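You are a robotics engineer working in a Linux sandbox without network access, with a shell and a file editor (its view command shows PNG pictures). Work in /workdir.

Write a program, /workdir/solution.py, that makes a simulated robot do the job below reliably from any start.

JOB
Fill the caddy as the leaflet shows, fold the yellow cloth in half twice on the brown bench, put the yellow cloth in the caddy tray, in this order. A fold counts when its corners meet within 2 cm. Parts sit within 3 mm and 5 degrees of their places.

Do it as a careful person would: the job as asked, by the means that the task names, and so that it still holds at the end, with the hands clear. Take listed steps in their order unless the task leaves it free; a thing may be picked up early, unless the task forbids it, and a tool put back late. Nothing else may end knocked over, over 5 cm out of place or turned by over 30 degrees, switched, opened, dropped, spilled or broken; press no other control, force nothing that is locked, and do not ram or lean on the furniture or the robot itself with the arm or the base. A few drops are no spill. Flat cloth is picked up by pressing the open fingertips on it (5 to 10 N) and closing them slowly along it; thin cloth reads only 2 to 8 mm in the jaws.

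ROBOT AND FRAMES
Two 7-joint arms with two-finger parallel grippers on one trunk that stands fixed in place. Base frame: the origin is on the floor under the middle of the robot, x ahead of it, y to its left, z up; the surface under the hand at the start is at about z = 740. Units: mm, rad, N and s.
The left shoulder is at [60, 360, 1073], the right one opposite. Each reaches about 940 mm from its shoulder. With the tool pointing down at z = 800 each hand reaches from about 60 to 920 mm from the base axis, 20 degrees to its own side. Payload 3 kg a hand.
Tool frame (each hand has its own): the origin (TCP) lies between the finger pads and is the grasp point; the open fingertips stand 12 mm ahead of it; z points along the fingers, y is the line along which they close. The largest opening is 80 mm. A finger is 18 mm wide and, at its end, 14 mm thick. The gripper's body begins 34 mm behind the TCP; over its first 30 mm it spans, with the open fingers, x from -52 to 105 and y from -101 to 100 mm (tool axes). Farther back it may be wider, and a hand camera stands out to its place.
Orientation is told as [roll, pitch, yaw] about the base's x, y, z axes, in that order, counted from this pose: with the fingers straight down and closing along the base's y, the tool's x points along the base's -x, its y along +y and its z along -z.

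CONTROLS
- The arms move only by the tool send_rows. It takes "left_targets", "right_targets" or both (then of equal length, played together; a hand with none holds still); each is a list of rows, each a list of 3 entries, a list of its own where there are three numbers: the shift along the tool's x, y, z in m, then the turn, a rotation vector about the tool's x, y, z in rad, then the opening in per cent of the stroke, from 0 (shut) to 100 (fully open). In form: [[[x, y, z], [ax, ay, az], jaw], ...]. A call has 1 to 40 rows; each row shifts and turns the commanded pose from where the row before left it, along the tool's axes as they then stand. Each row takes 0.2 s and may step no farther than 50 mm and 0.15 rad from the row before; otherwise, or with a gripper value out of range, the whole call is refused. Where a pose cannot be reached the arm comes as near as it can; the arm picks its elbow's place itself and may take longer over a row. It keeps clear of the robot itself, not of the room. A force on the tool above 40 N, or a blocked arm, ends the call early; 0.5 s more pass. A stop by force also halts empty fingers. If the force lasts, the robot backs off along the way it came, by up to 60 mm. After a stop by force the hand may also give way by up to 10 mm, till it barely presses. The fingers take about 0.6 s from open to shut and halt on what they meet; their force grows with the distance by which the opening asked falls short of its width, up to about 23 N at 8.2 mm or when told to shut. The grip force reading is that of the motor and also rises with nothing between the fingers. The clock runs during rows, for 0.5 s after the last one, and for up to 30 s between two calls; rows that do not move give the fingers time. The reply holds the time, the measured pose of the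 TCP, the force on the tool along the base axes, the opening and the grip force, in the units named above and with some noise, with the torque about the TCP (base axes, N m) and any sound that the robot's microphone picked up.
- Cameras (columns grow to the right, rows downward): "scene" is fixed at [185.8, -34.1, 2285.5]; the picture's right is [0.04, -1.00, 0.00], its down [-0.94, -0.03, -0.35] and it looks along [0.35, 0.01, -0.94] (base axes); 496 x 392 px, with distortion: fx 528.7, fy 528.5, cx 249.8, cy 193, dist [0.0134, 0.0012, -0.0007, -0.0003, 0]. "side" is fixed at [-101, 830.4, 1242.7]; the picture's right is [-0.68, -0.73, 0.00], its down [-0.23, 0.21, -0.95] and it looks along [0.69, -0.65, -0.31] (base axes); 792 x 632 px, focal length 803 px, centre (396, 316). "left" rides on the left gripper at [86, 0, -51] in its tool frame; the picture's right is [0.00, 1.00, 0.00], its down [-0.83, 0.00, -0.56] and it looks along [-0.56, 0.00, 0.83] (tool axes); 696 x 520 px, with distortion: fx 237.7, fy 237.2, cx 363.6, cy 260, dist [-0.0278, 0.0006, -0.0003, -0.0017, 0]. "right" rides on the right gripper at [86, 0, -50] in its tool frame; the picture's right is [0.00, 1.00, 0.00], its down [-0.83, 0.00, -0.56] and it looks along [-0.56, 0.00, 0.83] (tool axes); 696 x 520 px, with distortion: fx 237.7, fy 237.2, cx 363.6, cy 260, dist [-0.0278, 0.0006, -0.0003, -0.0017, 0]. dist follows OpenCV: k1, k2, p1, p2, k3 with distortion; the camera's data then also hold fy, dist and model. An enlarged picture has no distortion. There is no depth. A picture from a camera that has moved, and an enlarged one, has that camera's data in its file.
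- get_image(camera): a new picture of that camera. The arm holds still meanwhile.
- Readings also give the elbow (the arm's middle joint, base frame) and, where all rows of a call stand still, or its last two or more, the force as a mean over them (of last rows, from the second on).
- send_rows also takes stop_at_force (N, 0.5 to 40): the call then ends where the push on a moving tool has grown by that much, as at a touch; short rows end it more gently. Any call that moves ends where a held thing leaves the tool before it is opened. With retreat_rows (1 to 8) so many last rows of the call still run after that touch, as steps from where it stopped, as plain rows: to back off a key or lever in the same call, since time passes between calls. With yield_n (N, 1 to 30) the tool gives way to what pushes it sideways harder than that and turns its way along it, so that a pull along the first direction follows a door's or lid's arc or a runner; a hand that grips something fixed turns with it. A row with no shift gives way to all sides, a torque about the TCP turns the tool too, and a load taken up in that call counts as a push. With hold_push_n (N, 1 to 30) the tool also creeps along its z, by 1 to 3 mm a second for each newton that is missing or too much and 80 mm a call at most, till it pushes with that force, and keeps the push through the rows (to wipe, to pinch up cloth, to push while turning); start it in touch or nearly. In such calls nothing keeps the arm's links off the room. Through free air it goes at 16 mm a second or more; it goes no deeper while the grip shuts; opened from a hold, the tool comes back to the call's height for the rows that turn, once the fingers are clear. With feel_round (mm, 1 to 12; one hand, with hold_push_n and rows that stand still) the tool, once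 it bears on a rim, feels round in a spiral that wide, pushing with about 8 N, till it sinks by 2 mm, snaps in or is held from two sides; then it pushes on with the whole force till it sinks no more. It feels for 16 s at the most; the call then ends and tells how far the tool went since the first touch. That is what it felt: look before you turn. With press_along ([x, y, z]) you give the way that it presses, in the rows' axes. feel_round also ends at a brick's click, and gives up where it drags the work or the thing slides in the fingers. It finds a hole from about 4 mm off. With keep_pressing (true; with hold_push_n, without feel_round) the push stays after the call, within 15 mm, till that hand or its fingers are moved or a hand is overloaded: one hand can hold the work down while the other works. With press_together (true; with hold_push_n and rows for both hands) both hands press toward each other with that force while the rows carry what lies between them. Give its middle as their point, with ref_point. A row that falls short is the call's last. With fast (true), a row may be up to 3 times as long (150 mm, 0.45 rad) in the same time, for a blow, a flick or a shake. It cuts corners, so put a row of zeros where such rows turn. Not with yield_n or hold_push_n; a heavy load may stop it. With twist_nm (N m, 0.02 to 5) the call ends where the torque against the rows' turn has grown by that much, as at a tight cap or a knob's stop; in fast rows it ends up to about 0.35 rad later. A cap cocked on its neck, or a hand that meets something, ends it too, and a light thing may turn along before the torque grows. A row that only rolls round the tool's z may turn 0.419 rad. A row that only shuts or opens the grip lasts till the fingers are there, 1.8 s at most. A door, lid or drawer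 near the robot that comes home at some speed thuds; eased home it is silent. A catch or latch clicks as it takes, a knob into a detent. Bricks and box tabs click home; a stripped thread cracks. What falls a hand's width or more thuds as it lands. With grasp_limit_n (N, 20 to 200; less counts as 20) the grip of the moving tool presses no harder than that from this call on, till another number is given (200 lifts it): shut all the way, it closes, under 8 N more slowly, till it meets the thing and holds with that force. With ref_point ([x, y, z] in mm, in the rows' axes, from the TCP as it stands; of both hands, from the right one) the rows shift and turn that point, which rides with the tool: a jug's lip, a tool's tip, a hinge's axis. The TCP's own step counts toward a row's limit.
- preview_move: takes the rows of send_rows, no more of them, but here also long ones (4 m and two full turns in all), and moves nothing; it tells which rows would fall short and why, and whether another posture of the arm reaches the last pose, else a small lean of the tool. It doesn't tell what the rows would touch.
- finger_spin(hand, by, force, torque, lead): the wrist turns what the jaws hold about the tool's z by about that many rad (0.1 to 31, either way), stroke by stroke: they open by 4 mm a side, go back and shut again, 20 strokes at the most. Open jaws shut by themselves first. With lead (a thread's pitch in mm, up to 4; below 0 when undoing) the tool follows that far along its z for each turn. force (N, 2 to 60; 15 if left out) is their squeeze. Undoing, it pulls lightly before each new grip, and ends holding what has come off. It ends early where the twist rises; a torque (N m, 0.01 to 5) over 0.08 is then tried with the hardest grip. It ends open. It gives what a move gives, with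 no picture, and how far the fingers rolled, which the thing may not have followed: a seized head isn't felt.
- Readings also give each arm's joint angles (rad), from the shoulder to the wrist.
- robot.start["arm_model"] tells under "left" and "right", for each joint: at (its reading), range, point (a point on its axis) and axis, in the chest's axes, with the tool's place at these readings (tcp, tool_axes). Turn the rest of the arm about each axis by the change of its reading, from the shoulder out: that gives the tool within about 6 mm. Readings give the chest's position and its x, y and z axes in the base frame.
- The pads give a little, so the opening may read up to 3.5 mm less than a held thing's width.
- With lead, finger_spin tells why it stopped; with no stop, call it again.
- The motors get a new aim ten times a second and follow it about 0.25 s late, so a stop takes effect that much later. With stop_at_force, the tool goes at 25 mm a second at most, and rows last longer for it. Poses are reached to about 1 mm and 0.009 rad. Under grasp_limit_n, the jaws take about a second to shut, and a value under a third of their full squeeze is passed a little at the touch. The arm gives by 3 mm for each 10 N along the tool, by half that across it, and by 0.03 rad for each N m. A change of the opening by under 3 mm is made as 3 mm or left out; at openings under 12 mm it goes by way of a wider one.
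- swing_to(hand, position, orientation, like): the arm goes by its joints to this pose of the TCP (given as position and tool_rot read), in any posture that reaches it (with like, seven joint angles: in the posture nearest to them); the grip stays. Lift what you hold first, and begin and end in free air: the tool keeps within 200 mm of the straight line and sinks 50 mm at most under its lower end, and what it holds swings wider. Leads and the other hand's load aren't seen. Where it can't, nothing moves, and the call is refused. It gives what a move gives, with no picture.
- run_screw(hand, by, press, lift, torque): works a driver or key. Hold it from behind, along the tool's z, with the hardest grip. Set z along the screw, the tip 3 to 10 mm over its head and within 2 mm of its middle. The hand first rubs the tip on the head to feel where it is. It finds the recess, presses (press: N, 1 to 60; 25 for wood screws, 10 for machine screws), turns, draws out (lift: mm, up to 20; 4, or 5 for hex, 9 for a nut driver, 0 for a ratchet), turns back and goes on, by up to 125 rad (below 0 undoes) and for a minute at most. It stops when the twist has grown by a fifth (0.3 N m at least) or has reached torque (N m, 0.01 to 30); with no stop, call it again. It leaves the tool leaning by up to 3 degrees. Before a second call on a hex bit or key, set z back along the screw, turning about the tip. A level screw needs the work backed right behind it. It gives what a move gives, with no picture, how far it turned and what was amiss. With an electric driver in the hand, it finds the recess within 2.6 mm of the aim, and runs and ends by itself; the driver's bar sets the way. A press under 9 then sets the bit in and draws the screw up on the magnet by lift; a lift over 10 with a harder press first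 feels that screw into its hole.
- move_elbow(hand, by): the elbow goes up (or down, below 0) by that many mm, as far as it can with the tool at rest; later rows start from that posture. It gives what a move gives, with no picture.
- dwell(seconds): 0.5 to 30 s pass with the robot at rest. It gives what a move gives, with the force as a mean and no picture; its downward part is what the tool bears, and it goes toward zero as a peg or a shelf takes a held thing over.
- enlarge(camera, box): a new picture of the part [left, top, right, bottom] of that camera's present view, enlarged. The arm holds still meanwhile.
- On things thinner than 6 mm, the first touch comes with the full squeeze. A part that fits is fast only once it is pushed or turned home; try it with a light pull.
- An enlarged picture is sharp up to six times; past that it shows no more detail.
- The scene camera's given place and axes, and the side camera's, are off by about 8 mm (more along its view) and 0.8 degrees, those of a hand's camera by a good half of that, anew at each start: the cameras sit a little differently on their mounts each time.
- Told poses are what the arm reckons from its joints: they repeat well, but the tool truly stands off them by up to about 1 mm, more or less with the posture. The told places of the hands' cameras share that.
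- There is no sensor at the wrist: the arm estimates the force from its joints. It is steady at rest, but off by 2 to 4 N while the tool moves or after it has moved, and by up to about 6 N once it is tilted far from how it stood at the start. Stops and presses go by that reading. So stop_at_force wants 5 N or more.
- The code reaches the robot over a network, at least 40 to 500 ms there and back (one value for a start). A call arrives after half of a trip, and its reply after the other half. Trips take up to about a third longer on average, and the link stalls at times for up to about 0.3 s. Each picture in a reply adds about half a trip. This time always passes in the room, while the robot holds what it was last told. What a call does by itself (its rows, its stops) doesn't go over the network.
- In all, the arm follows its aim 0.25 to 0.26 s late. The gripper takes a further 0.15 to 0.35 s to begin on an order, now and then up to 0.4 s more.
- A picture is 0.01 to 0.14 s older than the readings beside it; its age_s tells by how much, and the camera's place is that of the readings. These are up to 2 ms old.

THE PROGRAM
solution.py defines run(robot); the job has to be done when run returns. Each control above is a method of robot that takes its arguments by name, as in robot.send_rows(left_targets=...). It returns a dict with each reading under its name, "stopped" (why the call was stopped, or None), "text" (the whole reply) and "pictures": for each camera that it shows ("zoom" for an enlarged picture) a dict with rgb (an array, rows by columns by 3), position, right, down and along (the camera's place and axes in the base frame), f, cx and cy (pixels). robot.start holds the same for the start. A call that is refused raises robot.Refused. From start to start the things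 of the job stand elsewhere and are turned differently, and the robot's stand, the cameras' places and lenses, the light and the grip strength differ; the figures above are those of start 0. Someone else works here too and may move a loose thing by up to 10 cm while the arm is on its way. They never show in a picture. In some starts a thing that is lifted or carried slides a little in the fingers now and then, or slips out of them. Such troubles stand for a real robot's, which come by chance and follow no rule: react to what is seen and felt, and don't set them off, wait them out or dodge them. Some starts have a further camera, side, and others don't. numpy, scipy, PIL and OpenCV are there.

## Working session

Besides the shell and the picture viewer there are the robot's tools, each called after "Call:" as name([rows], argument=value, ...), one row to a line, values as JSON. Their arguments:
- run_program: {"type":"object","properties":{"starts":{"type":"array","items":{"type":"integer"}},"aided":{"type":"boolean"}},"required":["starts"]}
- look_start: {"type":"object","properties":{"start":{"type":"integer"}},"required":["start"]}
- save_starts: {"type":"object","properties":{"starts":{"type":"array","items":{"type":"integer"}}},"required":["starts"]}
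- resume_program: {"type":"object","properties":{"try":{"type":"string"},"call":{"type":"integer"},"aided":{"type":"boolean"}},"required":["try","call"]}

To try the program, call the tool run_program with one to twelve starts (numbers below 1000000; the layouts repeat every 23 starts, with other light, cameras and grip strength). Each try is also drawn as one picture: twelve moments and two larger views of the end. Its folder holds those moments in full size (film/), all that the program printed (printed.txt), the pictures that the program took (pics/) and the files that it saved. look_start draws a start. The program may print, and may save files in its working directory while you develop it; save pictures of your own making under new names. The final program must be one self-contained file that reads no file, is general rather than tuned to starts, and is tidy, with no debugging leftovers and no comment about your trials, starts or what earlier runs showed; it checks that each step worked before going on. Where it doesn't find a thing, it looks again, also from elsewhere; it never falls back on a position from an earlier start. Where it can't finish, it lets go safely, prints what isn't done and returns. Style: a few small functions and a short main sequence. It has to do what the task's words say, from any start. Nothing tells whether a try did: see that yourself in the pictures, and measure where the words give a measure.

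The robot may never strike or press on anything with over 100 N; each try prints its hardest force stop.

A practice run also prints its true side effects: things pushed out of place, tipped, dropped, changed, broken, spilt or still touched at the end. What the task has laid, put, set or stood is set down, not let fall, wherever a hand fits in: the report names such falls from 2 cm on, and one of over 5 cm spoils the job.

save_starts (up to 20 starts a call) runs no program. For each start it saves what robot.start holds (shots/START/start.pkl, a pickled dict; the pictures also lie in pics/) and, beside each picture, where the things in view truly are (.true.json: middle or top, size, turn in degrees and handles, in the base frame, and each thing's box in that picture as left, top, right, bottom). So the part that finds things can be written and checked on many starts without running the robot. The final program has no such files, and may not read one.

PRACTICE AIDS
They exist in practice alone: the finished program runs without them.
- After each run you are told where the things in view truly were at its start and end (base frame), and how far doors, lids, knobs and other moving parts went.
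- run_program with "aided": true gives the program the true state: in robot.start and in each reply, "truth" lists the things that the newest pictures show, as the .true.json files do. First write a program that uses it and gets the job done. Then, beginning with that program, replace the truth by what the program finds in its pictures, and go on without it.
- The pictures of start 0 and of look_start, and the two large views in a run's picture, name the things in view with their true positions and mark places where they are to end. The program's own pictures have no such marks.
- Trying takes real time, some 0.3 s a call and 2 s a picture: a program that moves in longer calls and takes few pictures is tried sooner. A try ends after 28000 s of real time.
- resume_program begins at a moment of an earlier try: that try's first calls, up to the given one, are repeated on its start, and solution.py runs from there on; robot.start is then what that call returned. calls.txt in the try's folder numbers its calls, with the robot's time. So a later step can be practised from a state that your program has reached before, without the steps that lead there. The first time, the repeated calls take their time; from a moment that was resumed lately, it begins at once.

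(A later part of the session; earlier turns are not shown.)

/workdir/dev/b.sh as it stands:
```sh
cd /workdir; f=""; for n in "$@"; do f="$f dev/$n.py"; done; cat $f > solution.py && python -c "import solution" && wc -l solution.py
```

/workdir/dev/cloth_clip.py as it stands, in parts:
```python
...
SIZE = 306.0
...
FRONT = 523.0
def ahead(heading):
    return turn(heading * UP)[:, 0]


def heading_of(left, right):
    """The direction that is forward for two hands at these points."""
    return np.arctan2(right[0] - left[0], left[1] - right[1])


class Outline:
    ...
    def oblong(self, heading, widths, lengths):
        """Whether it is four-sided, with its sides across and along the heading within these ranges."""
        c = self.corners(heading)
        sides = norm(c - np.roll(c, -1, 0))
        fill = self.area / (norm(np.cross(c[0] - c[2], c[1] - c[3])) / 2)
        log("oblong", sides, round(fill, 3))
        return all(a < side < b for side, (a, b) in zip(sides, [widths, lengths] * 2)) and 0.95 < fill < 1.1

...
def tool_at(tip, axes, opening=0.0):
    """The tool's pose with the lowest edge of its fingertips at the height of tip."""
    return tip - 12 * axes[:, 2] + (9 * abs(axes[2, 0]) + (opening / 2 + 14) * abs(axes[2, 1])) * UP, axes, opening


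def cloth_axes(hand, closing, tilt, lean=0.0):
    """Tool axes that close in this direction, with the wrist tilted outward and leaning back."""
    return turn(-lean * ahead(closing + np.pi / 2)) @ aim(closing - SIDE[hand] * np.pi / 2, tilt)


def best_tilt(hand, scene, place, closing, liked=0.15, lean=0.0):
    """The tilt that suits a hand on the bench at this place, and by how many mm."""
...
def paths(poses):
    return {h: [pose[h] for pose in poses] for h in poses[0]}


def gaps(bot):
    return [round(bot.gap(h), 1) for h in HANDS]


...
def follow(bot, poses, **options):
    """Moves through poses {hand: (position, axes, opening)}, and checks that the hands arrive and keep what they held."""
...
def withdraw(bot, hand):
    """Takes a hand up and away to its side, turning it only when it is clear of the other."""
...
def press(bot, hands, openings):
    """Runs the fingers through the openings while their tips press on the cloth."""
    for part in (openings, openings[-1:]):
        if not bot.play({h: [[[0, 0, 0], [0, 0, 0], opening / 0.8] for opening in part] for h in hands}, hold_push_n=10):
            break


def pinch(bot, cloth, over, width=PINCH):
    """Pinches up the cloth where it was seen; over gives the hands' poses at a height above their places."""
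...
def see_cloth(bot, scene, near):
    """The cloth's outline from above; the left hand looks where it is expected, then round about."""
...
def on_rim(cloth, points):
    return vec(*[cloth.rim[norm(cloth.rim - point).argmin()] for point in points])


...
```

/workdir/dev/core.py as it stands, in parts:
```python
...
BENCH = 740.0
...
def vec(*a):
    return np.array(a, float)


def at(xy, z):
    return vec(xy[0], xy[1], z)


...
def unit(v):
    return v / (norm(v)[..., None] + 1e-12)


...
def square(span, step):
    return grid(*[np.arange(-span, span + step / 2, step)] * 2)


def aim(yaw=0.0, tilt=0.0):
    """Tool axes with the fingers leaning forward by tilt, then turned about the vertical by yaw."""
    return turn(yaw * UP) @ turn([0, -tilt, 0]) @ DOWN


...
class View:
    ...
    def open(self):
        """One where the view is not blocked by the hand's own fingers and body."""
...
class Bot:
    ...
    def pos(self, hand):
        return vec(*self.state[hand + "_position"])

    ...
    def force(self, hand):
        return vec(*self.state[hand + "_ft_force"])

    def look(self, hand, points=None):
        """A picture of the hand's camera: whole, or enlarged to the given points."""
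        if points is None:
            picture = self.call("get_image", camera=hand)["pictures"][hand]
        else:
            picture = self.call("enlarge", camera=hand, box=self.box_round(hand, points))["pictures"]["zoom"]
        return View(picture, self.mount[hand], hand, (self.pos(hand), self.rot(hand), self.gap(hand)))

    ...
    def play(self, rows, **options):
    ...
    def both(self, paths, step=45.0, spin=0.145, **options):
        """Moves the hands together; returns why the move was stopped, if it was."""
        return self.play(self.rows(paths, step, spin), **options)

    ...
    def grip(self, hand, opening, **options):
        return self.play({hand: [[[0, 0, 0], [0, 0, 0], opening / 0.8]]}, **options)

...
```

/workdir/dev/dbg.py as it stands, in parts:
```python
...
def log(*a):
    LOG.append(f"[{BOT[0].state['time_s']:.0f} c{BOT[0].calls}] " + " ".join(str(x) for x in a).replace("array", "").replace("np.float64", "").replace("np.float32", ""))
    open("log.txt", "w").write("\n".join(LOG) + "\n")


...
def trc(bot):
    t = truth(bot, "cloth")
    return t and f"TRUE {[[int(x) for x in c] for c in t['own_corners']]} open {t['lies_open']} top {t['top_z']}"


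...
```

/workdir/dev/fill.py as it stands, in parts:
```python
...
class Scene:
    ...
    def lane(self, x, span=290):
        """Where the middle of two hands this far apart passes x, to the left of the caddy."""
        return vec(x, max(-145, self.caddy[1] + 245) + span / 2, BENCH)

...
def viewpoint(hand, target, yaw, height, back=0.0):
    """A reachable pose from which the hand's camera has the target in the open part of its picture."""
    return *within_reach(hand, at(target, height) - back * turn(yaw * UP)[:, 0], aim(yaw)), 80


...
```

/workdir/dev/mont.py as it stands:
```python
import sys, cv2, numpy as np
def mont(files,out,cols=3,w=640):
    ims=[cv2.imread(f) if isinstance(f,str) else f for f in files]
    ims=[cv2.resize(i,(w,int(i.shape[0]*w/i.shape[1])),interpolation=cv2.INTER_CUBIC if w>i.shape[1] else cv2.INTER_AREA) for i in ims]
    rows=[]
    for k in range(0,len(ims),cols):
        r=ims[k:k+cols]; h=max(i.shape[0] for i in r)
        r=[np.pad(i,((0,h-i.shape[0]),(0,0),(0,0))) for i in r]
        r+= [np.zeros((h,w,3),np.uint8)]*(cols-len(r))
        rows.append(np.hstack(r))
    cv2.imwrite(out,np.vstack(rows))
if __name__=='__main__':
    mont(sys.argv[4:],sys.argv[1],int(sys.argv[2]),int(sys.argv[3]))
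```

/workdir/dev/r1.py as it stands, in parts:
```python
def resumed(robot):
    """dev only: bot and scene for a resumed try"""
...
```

```bash
cd /workdir; for f in c9 c7 r1 quick dbg last c6; do echo "### $f"; cat dev/$f.py; done
```

```text
### c9


MOUNT = {'left': [-0.4671, 4.2579, -4.5575, -0.0025, 0.0033, -0.005], 'right': [2.49, -2.19, 1.07, -0.007, 0.002, 0.002]}
CADDY_Y = -170


def run(robot):
    bot, scene = resumed(robot)
    cloth = see_cloth(bot, scene, scene.lane(640))
    corners = cloth.corners(0)
    closed, opened = on_rim(cloth, (corners[2:].mean(0), corners[:2].mean(0)))
    pleat = closed + 62 * unit(opened - closed)
    axes = cloth_axes("right", heading_of(closed, opened), 0.0)
    w = 52
    hang = (SIZE - w) / 2

    def right(y, z, opening=0.0):
        return {"right": tool_at(at(pleat, BENCH) + [0, y, z], axes, opening)}

    follow(bot, [{"left": (vec(700, 560, 900), aim(-np.pi / 2 - 0.3, 0.7), 80)}] * 2)
    follow(bot, [right(0, 130, w)] * 2)
    pinch(bot, cloth, lambda z, opening=w: right(0, z, opening), w)
    bot.look("left")
    follow(bot, [right(0, hang + 30), right(-110, hang + 30)], step=18)
    bot.look("left")
    log("hang", gaps(bot), trc(bot))
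    follow(bot, [right(y, z) for y, z in ((-100, hang + 8), (-20, hang - 25), (80, 12))], step=12)
    bot.look("left")
    log("laid", gaps(bot), trc(bot))
    bot.grip("right", 26)
    bot.both(paths([right(122, 18, 26), right(122, 140, 26)]), step=14)
    cloth = see_cloth(bot, scene, scene.lane(640))
### c7


MOUNT = {'left': [-0.4671, 4.2579, -4.5575, -0.0025, 0.0033, -0.005], 'right': [2.49, -2.19, 1.07, -0.007, 0.002, 0.002]}
CADDY_Y = -170


def run(robot):
    bot, scene = resumed(robot)
    cloth = see_cloth(bot, scene, scene.lane(600))
    second_fold(bot, scene, cloth)
    cloth = see_cloth(bot, scene, scene.lane(640))
    cloth.oblong(0, (0,1), (0,1))
    log("FOLDED", trc(bot))
### r1


def resumed(robot):
    """dev only: bot and scene for a resumed try"""
    bot, scene = Bot(robot), Scene()
    bot.mount = {h: vec(*m) for h, m in MOUNT.items()}
    scene.caddy = vec(730, CADDY_Y, BLOCK)
    scene.feet = {p: at(scene.hole(p), SEAT) for p in PARTS}
    scene.seated = list(PARTS)
    return bot, scene
### quick


# ---- dev only: throw the parts off the bench
def quick_clear(bot, scene):
    calibrate_cameras(bot, scene, survey(bot, scene))
    y0 = scene.lane(700)[1]
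    for part, foot in sorted(scene.feet.items(), key=lambda f: -f[0].height):
        if foot[1] > y0 + 420:
            continue
        hand = "left"
        for tilt in (0.15, 0.3, 0.45, 0.6, 0.7):
            axes = aim(bearing(hand, foot), tilt)
            if spare_reach(hand, foot + part.hold * UP, axes) > 5:
                break
        bot.both({"left": [(at(foot, 920), axes, 80)], "right": [parked("right")]}, step=140, spin=0.4, fast=True)
        bot.move(hand, (foot + part.hold * UP, axes, 80))
        bot.grip(hand, 0)
        bot.move(hand, (at(foot, 980), None, None), (vec(400, 560, 980), aim(), None), step=140, spin=0.4, fast=True)
        bot.grip(hand, 80)
    scene.feet = {p: at(scene.hole(p), SEAT) for p in PARTS}
    scene.seated = list(PARTS)


def corners(bot):
    return vec(*truth(bot, "cloth")["own_corners"])
### dbg


# ---- dev only
import pickle, traceback, time, re
LOG = []
VIEWS = []
BOT = [None]
np.set_printoptions(suppress=True, linewidth=200, precision=2)


def log(*a):
    LOG.append(f"[{BOT[0].state['time_s']:.0f} c{BOT[0].calls}] " + " ".join(str(x) for x in a).replace("array", "").replace("np.float64", "").replace("np.float32", ""))
    open("log.txt", "w").write("\n".join(LOG) + "\n")


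def truth(bot, key):
    for t in bot.state.get("truth") or []:
        if t["name"].endswith(key):
            return t


def tr(bot, part):
    t = truth(bot, part.name.split()[-1])
    return t and f"TRUE {t['centre']} tilt {t['tilt']} z {t['foot_top_z']}"


def trc(bot):
    t = truth(bot, "cloth")
    return t and f"TRUE {[[int(x) for x in c] for c in t['own_corners']]} open {t['lies_open']} top {t['top_z']}"


_call, _look, _init = Bot.call, Bot.look, Bot.__init__


def call_(self, name, **args):
    r = _call(self, name, **args)
    self.calls += 1
    if r.get("stopped") and "as much as was asked" not in r["stopped"]:
        log("STOPPED", r["stopped"][:200])
    return r


def look_(self, *a, **k):
    v = _look(self, *a, **k)
    pic = dict(v.picture)
    pic["rgb"] = cv2.imencode(".png", pic["rgb"])[1]
    VIEWS.append(dict(pic=pic, hand=v.hand, tool=v.tool, mount=self.mount.get(v.hand), truth=self.state.get("truth"), call=self.calls, t=self.state["time_s"]))
    return v


def init_(self, robot):
    self.calls = 0
    BOT[0] = self
    _init(self, robot)


Bot.call, Bot.look, Bot.__init__ = call_, look_, init_
_run = run


def run(robot):
    t0 = time.time()
    try:
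        _run(robot)
    except Exception:
        log(traceback.format_exc())
        print(traceback.format_exc()[-60:])
    log("real", round(time.time() - t0))
    pickle.dump(VIEWS, open("views.pkl", "wb"))
### last
# print log of the newest run(s) and montage chosen views counted from the end
import sys,os,glob; sys.path.insert(0,'/workdir/dev')
from lv import *
r=sorted(glob.glob('/workdir/runs/*'))[-1]; name=os.path.basename(r)
print(name); os.system(f"grep -v '^    \\|^  File' {r}/log.txt | cut -c1-230; tail -2 {r}/calls.txt; date")
c=[v['call'] for v in load(name)]
if len(sys.argv)>1:
    k=[c[int(a)] for a in sys.argv[1:]]; n=min(3,len(k))
    os.system(f"python /workdir/dev/lv.py {n} {min(630,1500//n)} {name}:{','.join(map(str,k))}")
### c6


STEPS = 8


def run(robot):
    bot = Bot(robot)
    scene = Scene()
    quick_clear(bot, scene)
    log("CLEARED", len(scene.leaflet), scene.leaflet.min(0, initial=9999), scene.cloth)
    fold_cloth(bot, scene)
    log("FOLDED", trc(bot))
```

```bash
cd /workdir; cat > dev/c9.py <<'EOF'


MOUNT = {'left': [-0.4671, 4.2579, -4.5575, -0.0025, 0.0033, -0.005], 'right': [2.49, -2.19, 1.07, -0.007, 0.002, 0.002]}
CADDY_Y = -170


def run(robot):
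    bot, scene = resumed(robot)
    cloth = see_cloth(bot, scene, scene.lane(640))
    corners = cloth.corners(0)
    closed, opened = on_rim(cloth, (corners[2:].mean(0), corners[:2].mean(0)))
    pleat = closed + 60 * unit(opened - closed)
    w = 60
    hang = (SIZE - w) / 2
    axes = cloth_axes("left", heading_of(closed, opened) + np.pi, 0.0)
    log("axes", axes)

    def over(z, opening=w):
        return {"left": tool_at(at(pleat, BENCH + z), axes, opening)}

    def lay(x, z, opening=0.0, lean=0.0):
        return {"left": tool_at(vec(FRONT + x, 110, BENCH + z), cloth_axes("left", 0, 0.0, lean), opening)}

    follow(bot, [{"right": (vec(380, -20, 860), aim(0.9, 0.9), 80)}] * 2)
    follow(bot, [over(130)] * 2)
    pinch(bot, cloth, over, w)
    bot.look("right")
    follow(bot, [over(hang + 50, 0)], step=18)
    bot.look("right")
    log("hang", gaps(bot), trc(bot))
    follow(bot, [{"right": (vec(420, -180, 900), aim(1.0, 0.9), 80)}] * 2)
    follow(bot, [lay(-40, hang + 50)], step=18, spin=0.1)
    bot.look("right")
    log("hang", gaps(bot), trc(bot))
    follow(bot, [lay(-40, hang / 2), lay(hang * 2 / 3 + 35, 10 + hang / 9, 0, 0.05), lay(hang + 35, 14, 0, 0.1)], step=14)
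    bot.look("right")
    log("laid", gaps(bot), trc(bot))
    bot.grip("left", 26)
    bot.both(paths([lay(hang + 35 + w / 2 + 16, 20, 26, 0.1), lay(hang + 35 + w / 2 + 16, 140, 26, 0.1)]), step=14)
    cloth = see_cloth(bot, scene, vec(640, 120, BENCH))
    cloth.oblong(0, (0, 1), (0, 1))
EOF
sh dev/b.sh core items fill cloth r1 c9 dbg; cat dev/lv.py; grep -h "FOLDED\|SEEN" runs/01[789]_start1/log.txt runs/02[012]_start1/log.txt | cut -c1-200
```

```text
1476 solution.py
import pickle,sys,cv2,numpy as np
sys.path.insert(0,'/workdir/dev')
from mont import mont
def load(run):
    V=pickle.load(open(f'/workdir/runs/{run}/views.pkl','rb'))
    for v in V: v['pic']['rgb']=cv2.imdecode(v['pic']['rgb'],1)
    return V
if __name__=='__main__':
    ims=[]
    for a in sys.argv[3:]:
        run,cs=a.split(':'); V={v['call']:v for v in load(run)}
        for c in (cs.split(',') if cs!='all' else V):
            im=V[int(c)]['pic']['rgb'][...,::-1].copy(); cv2.putText(im,f"{run.split('_')[1]} c{c}",(5,22),0,.8,(0,0,255),2); ims.append(im)
    mont(ims,'/workdir/dev/m.png',int(sys.argv[1]),int(sys.argv[2]))
[145 c6] SEEN 0.93 True TRUE [[798, 14, 747], [568, 0, 754], [551, 313, 741], [785, 324, 745]] open 0.87 top 754.0
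[182 c21] SEEN 0.55 True TRUE [[552, 66, 741], [550, 69, 754], [553, 384, 742], [556, 383, 741]] open 0.51 top 754.0
[229 c36] SEEN 0.34 True TRUE [[509, 232, 741], [557, 146, 741], [554, 140, 741], [505, 233, 743]] open 0.32 top 775.0
[183 c4] SEEN 0.55 True TRUE [[552, 66, 741], [550, 69, 754], [553, 384, 742], [556, 383, 741]] open 0.51 top 754.0
[224 c19] SEEN 0.3 True TRUE [[602, 100, 743], [609, 103, 741], [602, 109, 744], [575, 130, 741]] open 0.28 top 767.0
[224 c19] FOLDED TRUE [[602, 100, 743], [609, 103, 741], [602, 109, 744], [575, 130, 741]] open 0.28 top 767.0
[145 c6] SEEN 0.93 True TRUE [[798, 14, 747], [568, 0, 754], [551, 313, 741], [785, 324, 745]] open 0.87 top 754.0
[183 c21] SEEN 0.56 True TRUE [[515, 66, 741], [511, 70, 754], [517, 385, 740], [530, 382, 741]] open 0.52 top 757.0
[238 c42] SEEN 0.31 True TRUE [[530, 149, 741], [530, 150, 748], [509, 199, 741], [516, 188, 741]] open 0.3 top 760.0
[238 c42] FOLDED TRUE [[530, 149, 741], [530, 150, 748], [509, 199, 741], [516, 188, 741]] open 0.3 top 760.0
[184 c4] SEEN 0.56 True TRUE [[515, 66, 741], [511, 70, 754], [517, 385, 740], [530, 382, 741]] open 0.52 top 757.0
[184 c4] SEEN 0.56 True TRUE [[515, 66, 741], [511, 70, 754], [517, 385, 740], [530, 382, 741]] open 0.52 top 757.0
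[248 c24] SEEN 0.3 True TRUE [[512, 171, 745], [502, 208, 751], [523, 166, 741], [528, 157, 742]] open 0.29 top 774.0
[248 c24] FOLDED TRUE [[512, 171, 745], [502, 208, 751], [523, 166, 741], [528, 157, 742]] open 0.29 top 774.0
```

Call:
resume_program(try="runs/017_start1", call=92, aided=true)

```text
start 1: the program ran to its end; ended at 225 s after 24 calls; force stops 0; side effects: ck oil on the floor; ck brush on the floor; ck pen on the floor; ck filler on the floor; ck graphite on the floor; picture: runs/024_start1/film.png
truly, at the start (base frame, mm): door oil bottle middle [587.0, 335.0, 790.0], turned 36.0 degrees; round wax brush middle [849.0, 415.0, 800.0], turned -83.0 degrees; touch-up pen middle [739.0, 313.0, 796.0], turned -101.0 degrees; small wax tin middle [785.0, 642.0, 761.0], turned 128.0 degrees; filler stick middle [945.0, 463.0, 779.0], turned -108.0 degrees; lock graphite puffer middle [665.0, 331.0, 788.0], turned -121.0 degrees; yellow cloth middle [746.0, 227.0, 760.0], its own corners [[691.0, 232.0, 741.0], [744.0, 120.0, 741.0], [753.0, 212.0, 796.0], [802.0, 356.0, 741.0]], 25% lying open; brown bench top [871.0, 150.0, 740.0], turned -90.0 degrees; caddy tray top [790.0, -170.0, 748.0], turned -90.0 degrees; plywood caddy middle [730.0, -170.0, 762.0], turned -90.0 degrees
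truly, at the end (base frame, mm): door oil bottle middle [292.0, 572.0, 20.0], turned 84.0 degrees; round wax brush middle [481.0, 565.0, 11.0], turned -88.0 degrees; small wax tin middle [785.0, 642.0, 761.0], turned 128.0 degrees; lock graphite puffer middle [-143.0, 1057.0, 12.0], turned -58.0 degrees; yellow cloth middle [618.0, 123.0, 747.0], its own corners [[538.0, 191.0, 741.0], [547.0, 203.0, 751.0], [558.0, 205.0, 741.0], [520.0, 155.0, 741.0]], 28% lying open; brown bench top [871.0, 150.0, 740.0], turned -90.0 degrees; caddy tray top [790.0, -170.0, 748.0], turned -90.0 degrees
```

```bash
cd /workdir; python dev/last.py -6 -5 -4 -3 -2 -1
```

```text
[183 c4] SEEN 0.55 True TRUE [[552, 66, 741], [550, 69, 754], [553, 384, 742], [556, 383, 741]] open 0.51 top 754.0
[183 c4] axes [[-1.    0.04  0.  ]
 [ 0.04  1.    0.  ]
 [ 0.    0.   -1.  ]]
[191 c7] still 1.0 1244
[197 c9] shut [3.1, 79.8] [(2.2)]
[198 c10] pinched [2.8, 79.8] TRUE [[566, 80, 741], [564, 84, 754], [556, 367, 742], [559, 369, 741]] open 0.45 top 781.0
[201 c13] hang [2.8, 79.8] TRUE [[597, 206, 751], [591, 195, 762], [588, 246, 759], [621, 260, 741]] open 0.11 top 939.0
[206 c16] hang [2.8, 79.8] TRUE [[456, 154, 750], [446, 163, 762], [502, 164, 758], [520, 129, 741]] open 0.12 top 935.0
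[212 c18] laid [2.8, 79.8] TRUE [[539, 190, 741], [548, 202, 751], [559, 205, 741], [521, 155, 741]] open 0.26 top 781.0
[224 c24] SEEN 0.31 True TRUE [[538, 191, 741], [547, 203, 751], [558, 205, 741], [520, 155, 741]] open 0.28 top 764.0
[224 c24] oblong [159.88 163.59 155.57 161.11] 1.126
[224 c24] real 118
115 224.6 s get_image
116 224.8 s enlarge
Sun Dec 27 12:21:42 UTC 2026
024_start1
```

View /workdir/dev/m.png

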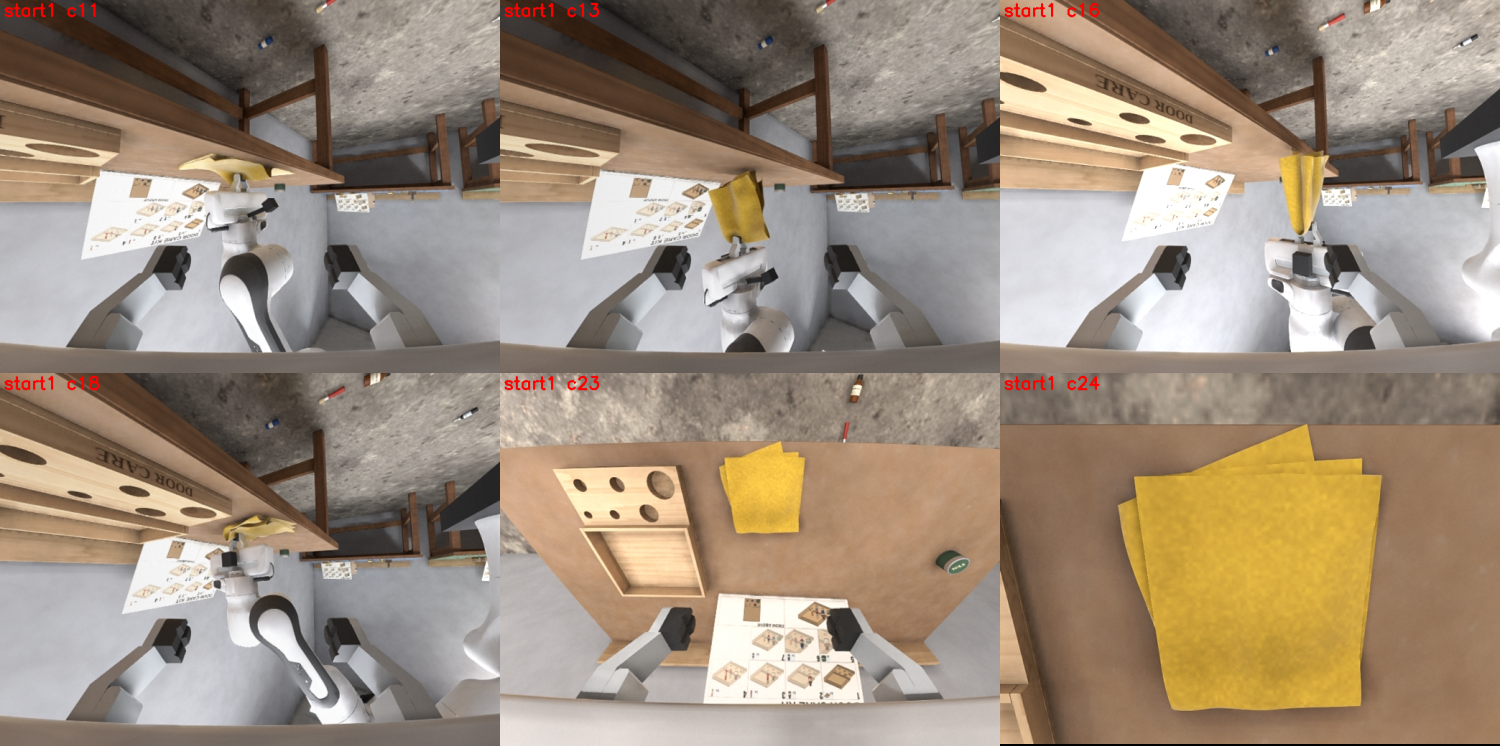

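```bash
cd /workdir; python - <<'EOF'
s=open('dev/c9.py').read()
s=s.replace("closed + 60 * unit","closed + 20 * unit").replace("w = 60","w = 56").replace("hang = (SIZE - w) / 2","hang = 175")
s=s.replace("hang + 35","hang + 20").replace("hang * 2 / 3 + 35","hang * 2 / 3 + 20")
s=s.replace('    bot.look("right")\n    follow(bot, [over(hang','    follow(bot, [over(hang')
s=s.replace('bot.look("right")','bot.look("right", bot.pos("left") + vec((120, 120, 30), (-120, -120, -200), (-120, 120, -200), (120, -120, 30)))')
open('dev/c9.py','w').write(s)
EOF
sh dev/b.sh core items fill cloth r1 c9 dbg
```

```text
1475 solution.py
```

Call:
resume_program(try="runs/017_start1", call=92, aided=true)

```text
start 1: the program ran to its end; ended at 226 s after 23 calls; force stops 0; side effects: ck oil on the floor; ck brush on the floor; ck pen on the floor; ck filler on the floor; ck graphite on the floor; picture: runs/025_start1/film.png
truly, at the start (base frame, mm): door oil bottle middle [587.0, 335.0, 790.0], turned 36.0 degrees; round wax brush middle [849.0, 415.0, 800.0], turned -83.0 degrees; touch-up pen middle [739.0, 313.0, 796.0], turned -101.0 degrees; small wax tin middle [785.0, 642.0, 761.0], turned 128.0 degrees; filler stick middle [945.0, 463.0, 779.0], turned -108.0 degrees; lock graphite puffer middle [665.0, 331.0, 788.0], turned -121.0 degrees; yellow cloth middle [746.0, 227.0, 760.0], its own corners [[691.0, 232.0, 741.0], [744.0, 120.0, 741.0], [753.0, 212.0, 796.0], [802.0, 356.0, 741.0]], 25% lying open; brown bench top [871.0, 150.0, 740.0], turned -90.0 degrees; caddy tray top [790.0, -170.0, 748.0], turned -90.0 degrees; plywood caddy middle [730.0, -170.0, 762.0], turned -90.0 degrees
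truly, at the end (base frame, mm): door oil bottle middle [292.0, 572.0, 20.0], turned 84.0 degrees; round wax brush middle [481.0, 565.0, 11.0], turned -88.0 degrees; small wax tin middle [785.0, 642.0, 761.0], turned 128.0 degrees; lock graphite puffer middle [-143.0, 1057.0, 12.0], turned -58.0 degrees; yellow cloth middle [656.0, 156.0, 745.0], its own corners [[565.0, 210.0, 743.0], [574.0, 218.0, 755.0], [571.0, 209.0, 741.0], [563.0, 202.0, 741.0]], 26% lying open; brown bench top [871.0, 150.0, 740.0], turned -90.0 degrees; caddy tray top [790.0, -170.0, 748.0], turned -90.0 degrees; plywood caddy middle [730.0, -170.0, 762.0], turned -90.0 degrees
```

```bash
cd /workdir; python dev/last.py -5 -4 -3 -1
```

```text
[183 c4] SEEN 0.55 True TRUE [[552, 66, 741], [550, 69, 754], [553, 384, 742], [556, 383, 741]] open 0.51 top 754.0
[183 c4] axes [[-1.    0.03  0.  ]
 [ 0.03  1.    0.  ]
 [ 0.    0.   -1.  ]]
[192 c7] still 1.0 1115
[197 c9] shut [5.0, 79.8] [(2.0)]
[198 c10] pinched [5.0, 79.8] TRUE [[565, 75, 741], [563, 78, 754], [564, 374, 742], [567, 373, 741]] open 0.46 top 774.0
[201 c12] hang [5.0, 79.8] TRUE [[608, 187, 797], [595, 176, 810], [616, 209, 797], [614, 191, 795]] open 0.12 top 984.0
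[207 c15] hang [5.0, 79.8] TRUE [[454, 176, 791], [437, 189, 804], [481, 175, 792], [465, 174, 788]] open 0.11 top 982.0
[214 c17] laid [5.3, 79.8] TRUE [[565, 209, 743], [572, 217, 755], [571, 209, 741], [563, 202, 741]] open 0.24 top 776.0
[226 c23] SEEN 0.28 True TRUE [[565, 210, 743], [574, 218, 755], [571, 209, 741], [563, 202, 741]] open 0.26 top 768.0
[226 c23] oblong [158.56 154.65 156.26 150.66] 1.095
[226 c23] real 118
114 225.8 s get_image
115 226.0 s enlarge
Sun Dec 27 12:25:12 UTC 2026
025_start1
```

View /workdir/dev/m.png

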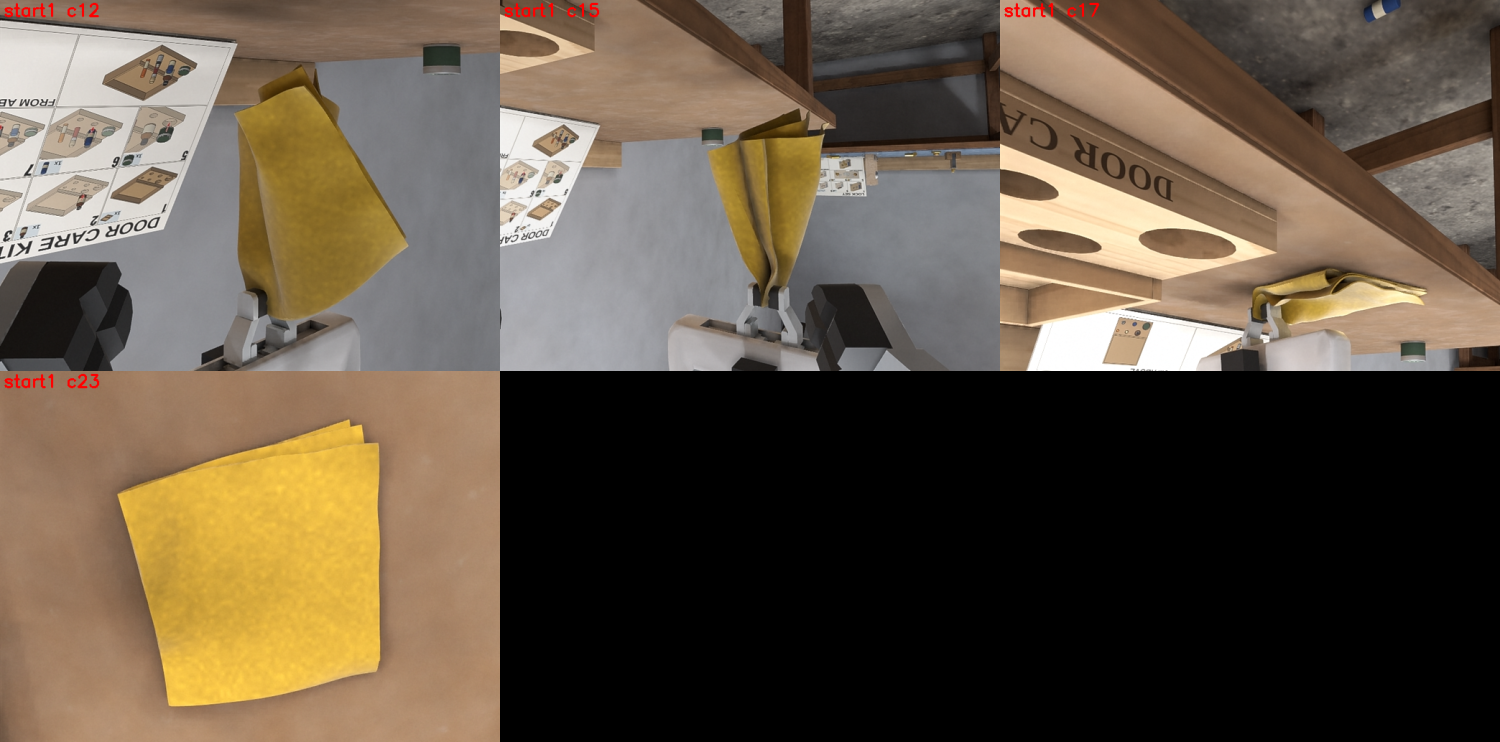

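```bash
cd /workdir
cat > dev/c10.py <<'EOF'


MOUNT = {'left': [-0.4671, 4.2579, -4.5575, -0.0025, 0.0033, -0.005], 'right': [2.49, -2.19, 1.07, -0.007, 0.002, 0.002]}
CADDY_Y = -170


def run(robot):
    bot, scene = resumed(robot)
    cloth = see_cloth(bot, scene, vec(640, 120, BENCH))
    box = cv2.minAreaRect(cloth.rim[:, :2].astype(np.float32))
    heading = np.radians((box[2] + 45) % 90 - 45)
    c = cloth.corners(heading)
    heading = heading_of(c[3], c[2])
    edge = on_rim(cloth, [c[2:].mean(0)])[0]
    w, out = 56, 12
    inner = edge - (w - out) * ahead(heading)
    tilt, spare = best_tilt("right", scene, edge, heading, 0.15, -0.08)
    log(c, np.degrees(heading), edge, tilt, spare)
    axes = cloth_axes("right", heading, tilt, -0.08)

    def over(z, opening=w):
        return {"right": tool_at(at(inner + opening / 2 * ahead(heading), BENCH + z), axes, opening)}

    def peek():
        bot.look("left", bot.pos("right") + vec((120, 120, 30), (-120, -120, -160), (-120, 120, -160), (120, -120, 30)))

    follow(bot, [{"left": (vec(700, 480, 880), aim(-np.pi / 2, 0.6), 80)}] * 2)
    follow(bot, [over(130)] * 2)
    follow(bot, [over(14)] * 2, step=30)
    press(bot, ["right"], [w] * 5)
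    log("pressed", bot.pos("right") - over(0)["right"][0], bot.force("right"), trc(bot))
    peek()
    n = 10
    shift = (axes.T @ (-w / 2 / n * ahead(heading)) / 1000).tolist()
    bot.play({"right": [[shift, [0, 0, 0], o / 0.8] for o in np.linspace(w, 0, n + 1)[1:]]}, hold_push_n=8)
    bot.grip("right", 0)
    log("shut", gaps(bot), bot.pos("right") - over(0, 0)["right"][0], bot.force("right"), trc(bot))
    peek()
    follow(bot, [over(20, 0), {"right": (over(170, 0)["right"][0] - 40 * ahead(heading), axes, 0)}], step=15)
    log("hang", gaps(bot), trc(bot))
    peek()
    floor = scene.caddy + [60, 0, -20]

    def lay(x, z, lean, opening=0.0):
        return {"right": tool_at(floor + [x, 0, z], cloth_axes("right", 0, tray_tilt, lean), opening)}

    tray_tilt = 0.1
    follow(bot, [{"right": (at(bot.pos("right"), BENCH + 230), None, 0)}, lay(-20, 215, 0.1), lay(-72, 190, 0.1)], step=20, spin=0.1)
    follow(bot, [{"left": (vec(700, 200, 930), aim(-np.pi / 2 + 0.2, 0.6), 80)}] * 2)
    log("hang", gaps(bot), trc(bot))
    peek()
    follow(bot, [lay(-72, 140, 0.1), lay(-40, 105, 0.15), lay(52, 14, 0.3)], step=10)
    log("laid", gaps(bot), trc(bot))
    peek()
    bot.grip("right", 26)
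    follow(bot, [lay(70, 30, 0.3, 26), lay(50, 150, 0.3, 26)], step=12)
    withdraw(bot, "left")
    follow(bot, [{"right": viewpoint("right", floor - [30, 0, 0], 0.0, 1040)}] * 2)
    bot.look("right", floor + square(130, 130))
    log("END", trc(bot))
EOF
sh dev/b.sh core items fill cloth r1 c10 dbg
```

```text
1495 solution.py
```

Call:
resume_program(try="runs/025_start1", call=116, aided=true)

```text
refused: call: 1 to 115 in that try
```

```bash
cd /workdir; python dev/last.py -6 -5 -4 -3 -2 -1
```

```text
[183 c4] SEEN 0.55 True TRUE [[552, 66, 741], [550, 69, 754], [553, 384, 742], [556, 383, 741]] open 0.51 top 754.0
[183 c4] axes [[-1.    0.03  0.  ]
 [ 0.03  1.    0.  ]
 [ 0.    0.   -1.  ]]
[192 c7] still 1.0 1115
[197 c9] shut [5.0, 79.8] [(2.0)]
[198 c10] pinched [5.0, 79.8] TRUE [[565, 75, 741], [563, 78, 754], [564, 374, 742], [567, 373, 741]] open 0.46 top 774.0
[201 c12] hang [5.0, 79.8] TRUE [[608, 187, 797], [595, 176, 810], [616, 209, 797], [614, 191, 795]] open 0.12 top 984.0
[207 c15] hang [5.0, 79.8] TRUE [[454, 176, 791], [437, 189, 804], [481, 175, 792], [465, 174, 788]] open 0.11 top 982.0
[214 c17] laid [5.3, 79.8] TRUE [[565, 209, 743], [572, 217, 755], [571, 209, 741], [563, 202, 741]] open 0.24 top 776.0
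[226 c23] SEEN 0.28 True TRUE [[565, 210, 743], [574, 218, 755], [571, 209, 741], [563, 202, 741]] open 0.26 top 768.0
[226 c23] oblong [158.56 154.65 156.26 150.66] 1.095
[226 c23] real 118
114 225.8 s get_image
115 226.0 s enlarge
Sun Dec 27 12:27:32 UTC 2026
025_start1
```

Call:
resume_program(try="runs/025_start1", call=115, aided=true)

```text
start 1: the program ran to its end; ended at 237 s after 7 calls; force stops 0; side effects: ck oil on the floor; ck brush on the floor; ck pen on the floor; ck filler on the floor; ck graphite on the floor; picture: runs/026_start1/film.png
truly, at the start (base frame, mm): door oil bottle middle [587.0, 335.0, 790.0], turned 36.0 degrees; round wax brush middle [849.0, 415.0, 800.0], turned -83.0 degrees; touch-up pen middle [739.0, 313.0, 796.0], turned -101.0 degrees; small wax tin middle [785.0, 642.0, 761.0], turned 128.0 degrees; filler stick middle [945.0, 463.0, 779.0], turned -108.0 degrees; lock graphite puffer middle [665.0, 331.0, 788.0], turned -121.0 degrees; yellow cloth middle [746.0, 227.0, 760.0], its own corners [[691.0, 232.0, 741.0], [744.0, 120.0, 741.0], [753.0, 212.0, 796.0], [802.0, 356.0, 741.0]], 25% lying open; brown bench top [871.0, 150.0, 740.0], turned -90.0 degrees; caddy tray top [790.0, -170.0, 748.0], turned -90.0 degrees; plywood caddy middle [730.0, -170.0, 762.0], turned -90.0 degrees
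truly, at the end (base frame, mm): door oil bottle middle [292.0, 572.0, 20.0], turned 84.0 degrees; round wax brush middle [481.0, 565.0, 11.0], turned -88.0 degrees; small wax tin middle [785.0, 642.0, 761.0], turned 128.0 degrees; yellow cloth middle [656.0, 156.0, 745.0], its own corners [[565.0, 210.0, 743.0], [574.0, 218.0, 755.0], [571.0, 209.0, 741.0], [563.0, 202.0, 741.0]], 26% lying open; brown bench top [871.0, 150.0, 740.0], turned -90.0 degrees; caddy tray top [790.0, -170.0, 748.0], turned -90.0 degrees; leaflet middle [1034.0, 186.0, 873.0], turned -94.0 degrees; plywood caddy middle [730.0, -170.0, 762.0], turned -90.0 degrees
opped}")
<run_path>.Trouble: a hand did not get there: None
```

```bash
cd /workdir; python dev/last.py -6 -5 -4 -3 -2 -1
```

```text
[228 c5] SEEN 0.28 True TRUE [[565, 210, 743], [574, 218, 755], [571, 209, 741], [563, 202, 741]] open 0.26 top 768.0
[228 c5] [[567.67 213.04 742.  ]
 [604.1   67.41 742.  ]
 [756.41  94.04 742.  ]
 [726.14 247.32 742.  ]] 11.168524960436459 [748.32 172.95 742.  ] 0.35000000000000087 -62.244372276336094
[236 c7] SHORT {'right': (([720.7, 132. , 896.9]), ([734.3 , 165.98, 887.67]))} ['(row 18: the arm is stretched; short by 38.0 mm and 0.087 rad)']
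[236 c7] Traceback (most recent call last):
<run_path>.Trouble: a hand did not get there: None

[236 c7] real 17
121 231.9 s send_rows
122 236.5 s send_rows
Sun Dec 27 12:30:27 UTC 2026
026_start1Traceback (most recent call last):
  File "/workdir/dev/last.py", line 8, in <module>
    k=[c[int(a)] for a in sys.argv[1:]]; n=min(3,len(k))
       ~^^^^^^^^
IndexError: list index out of range
```

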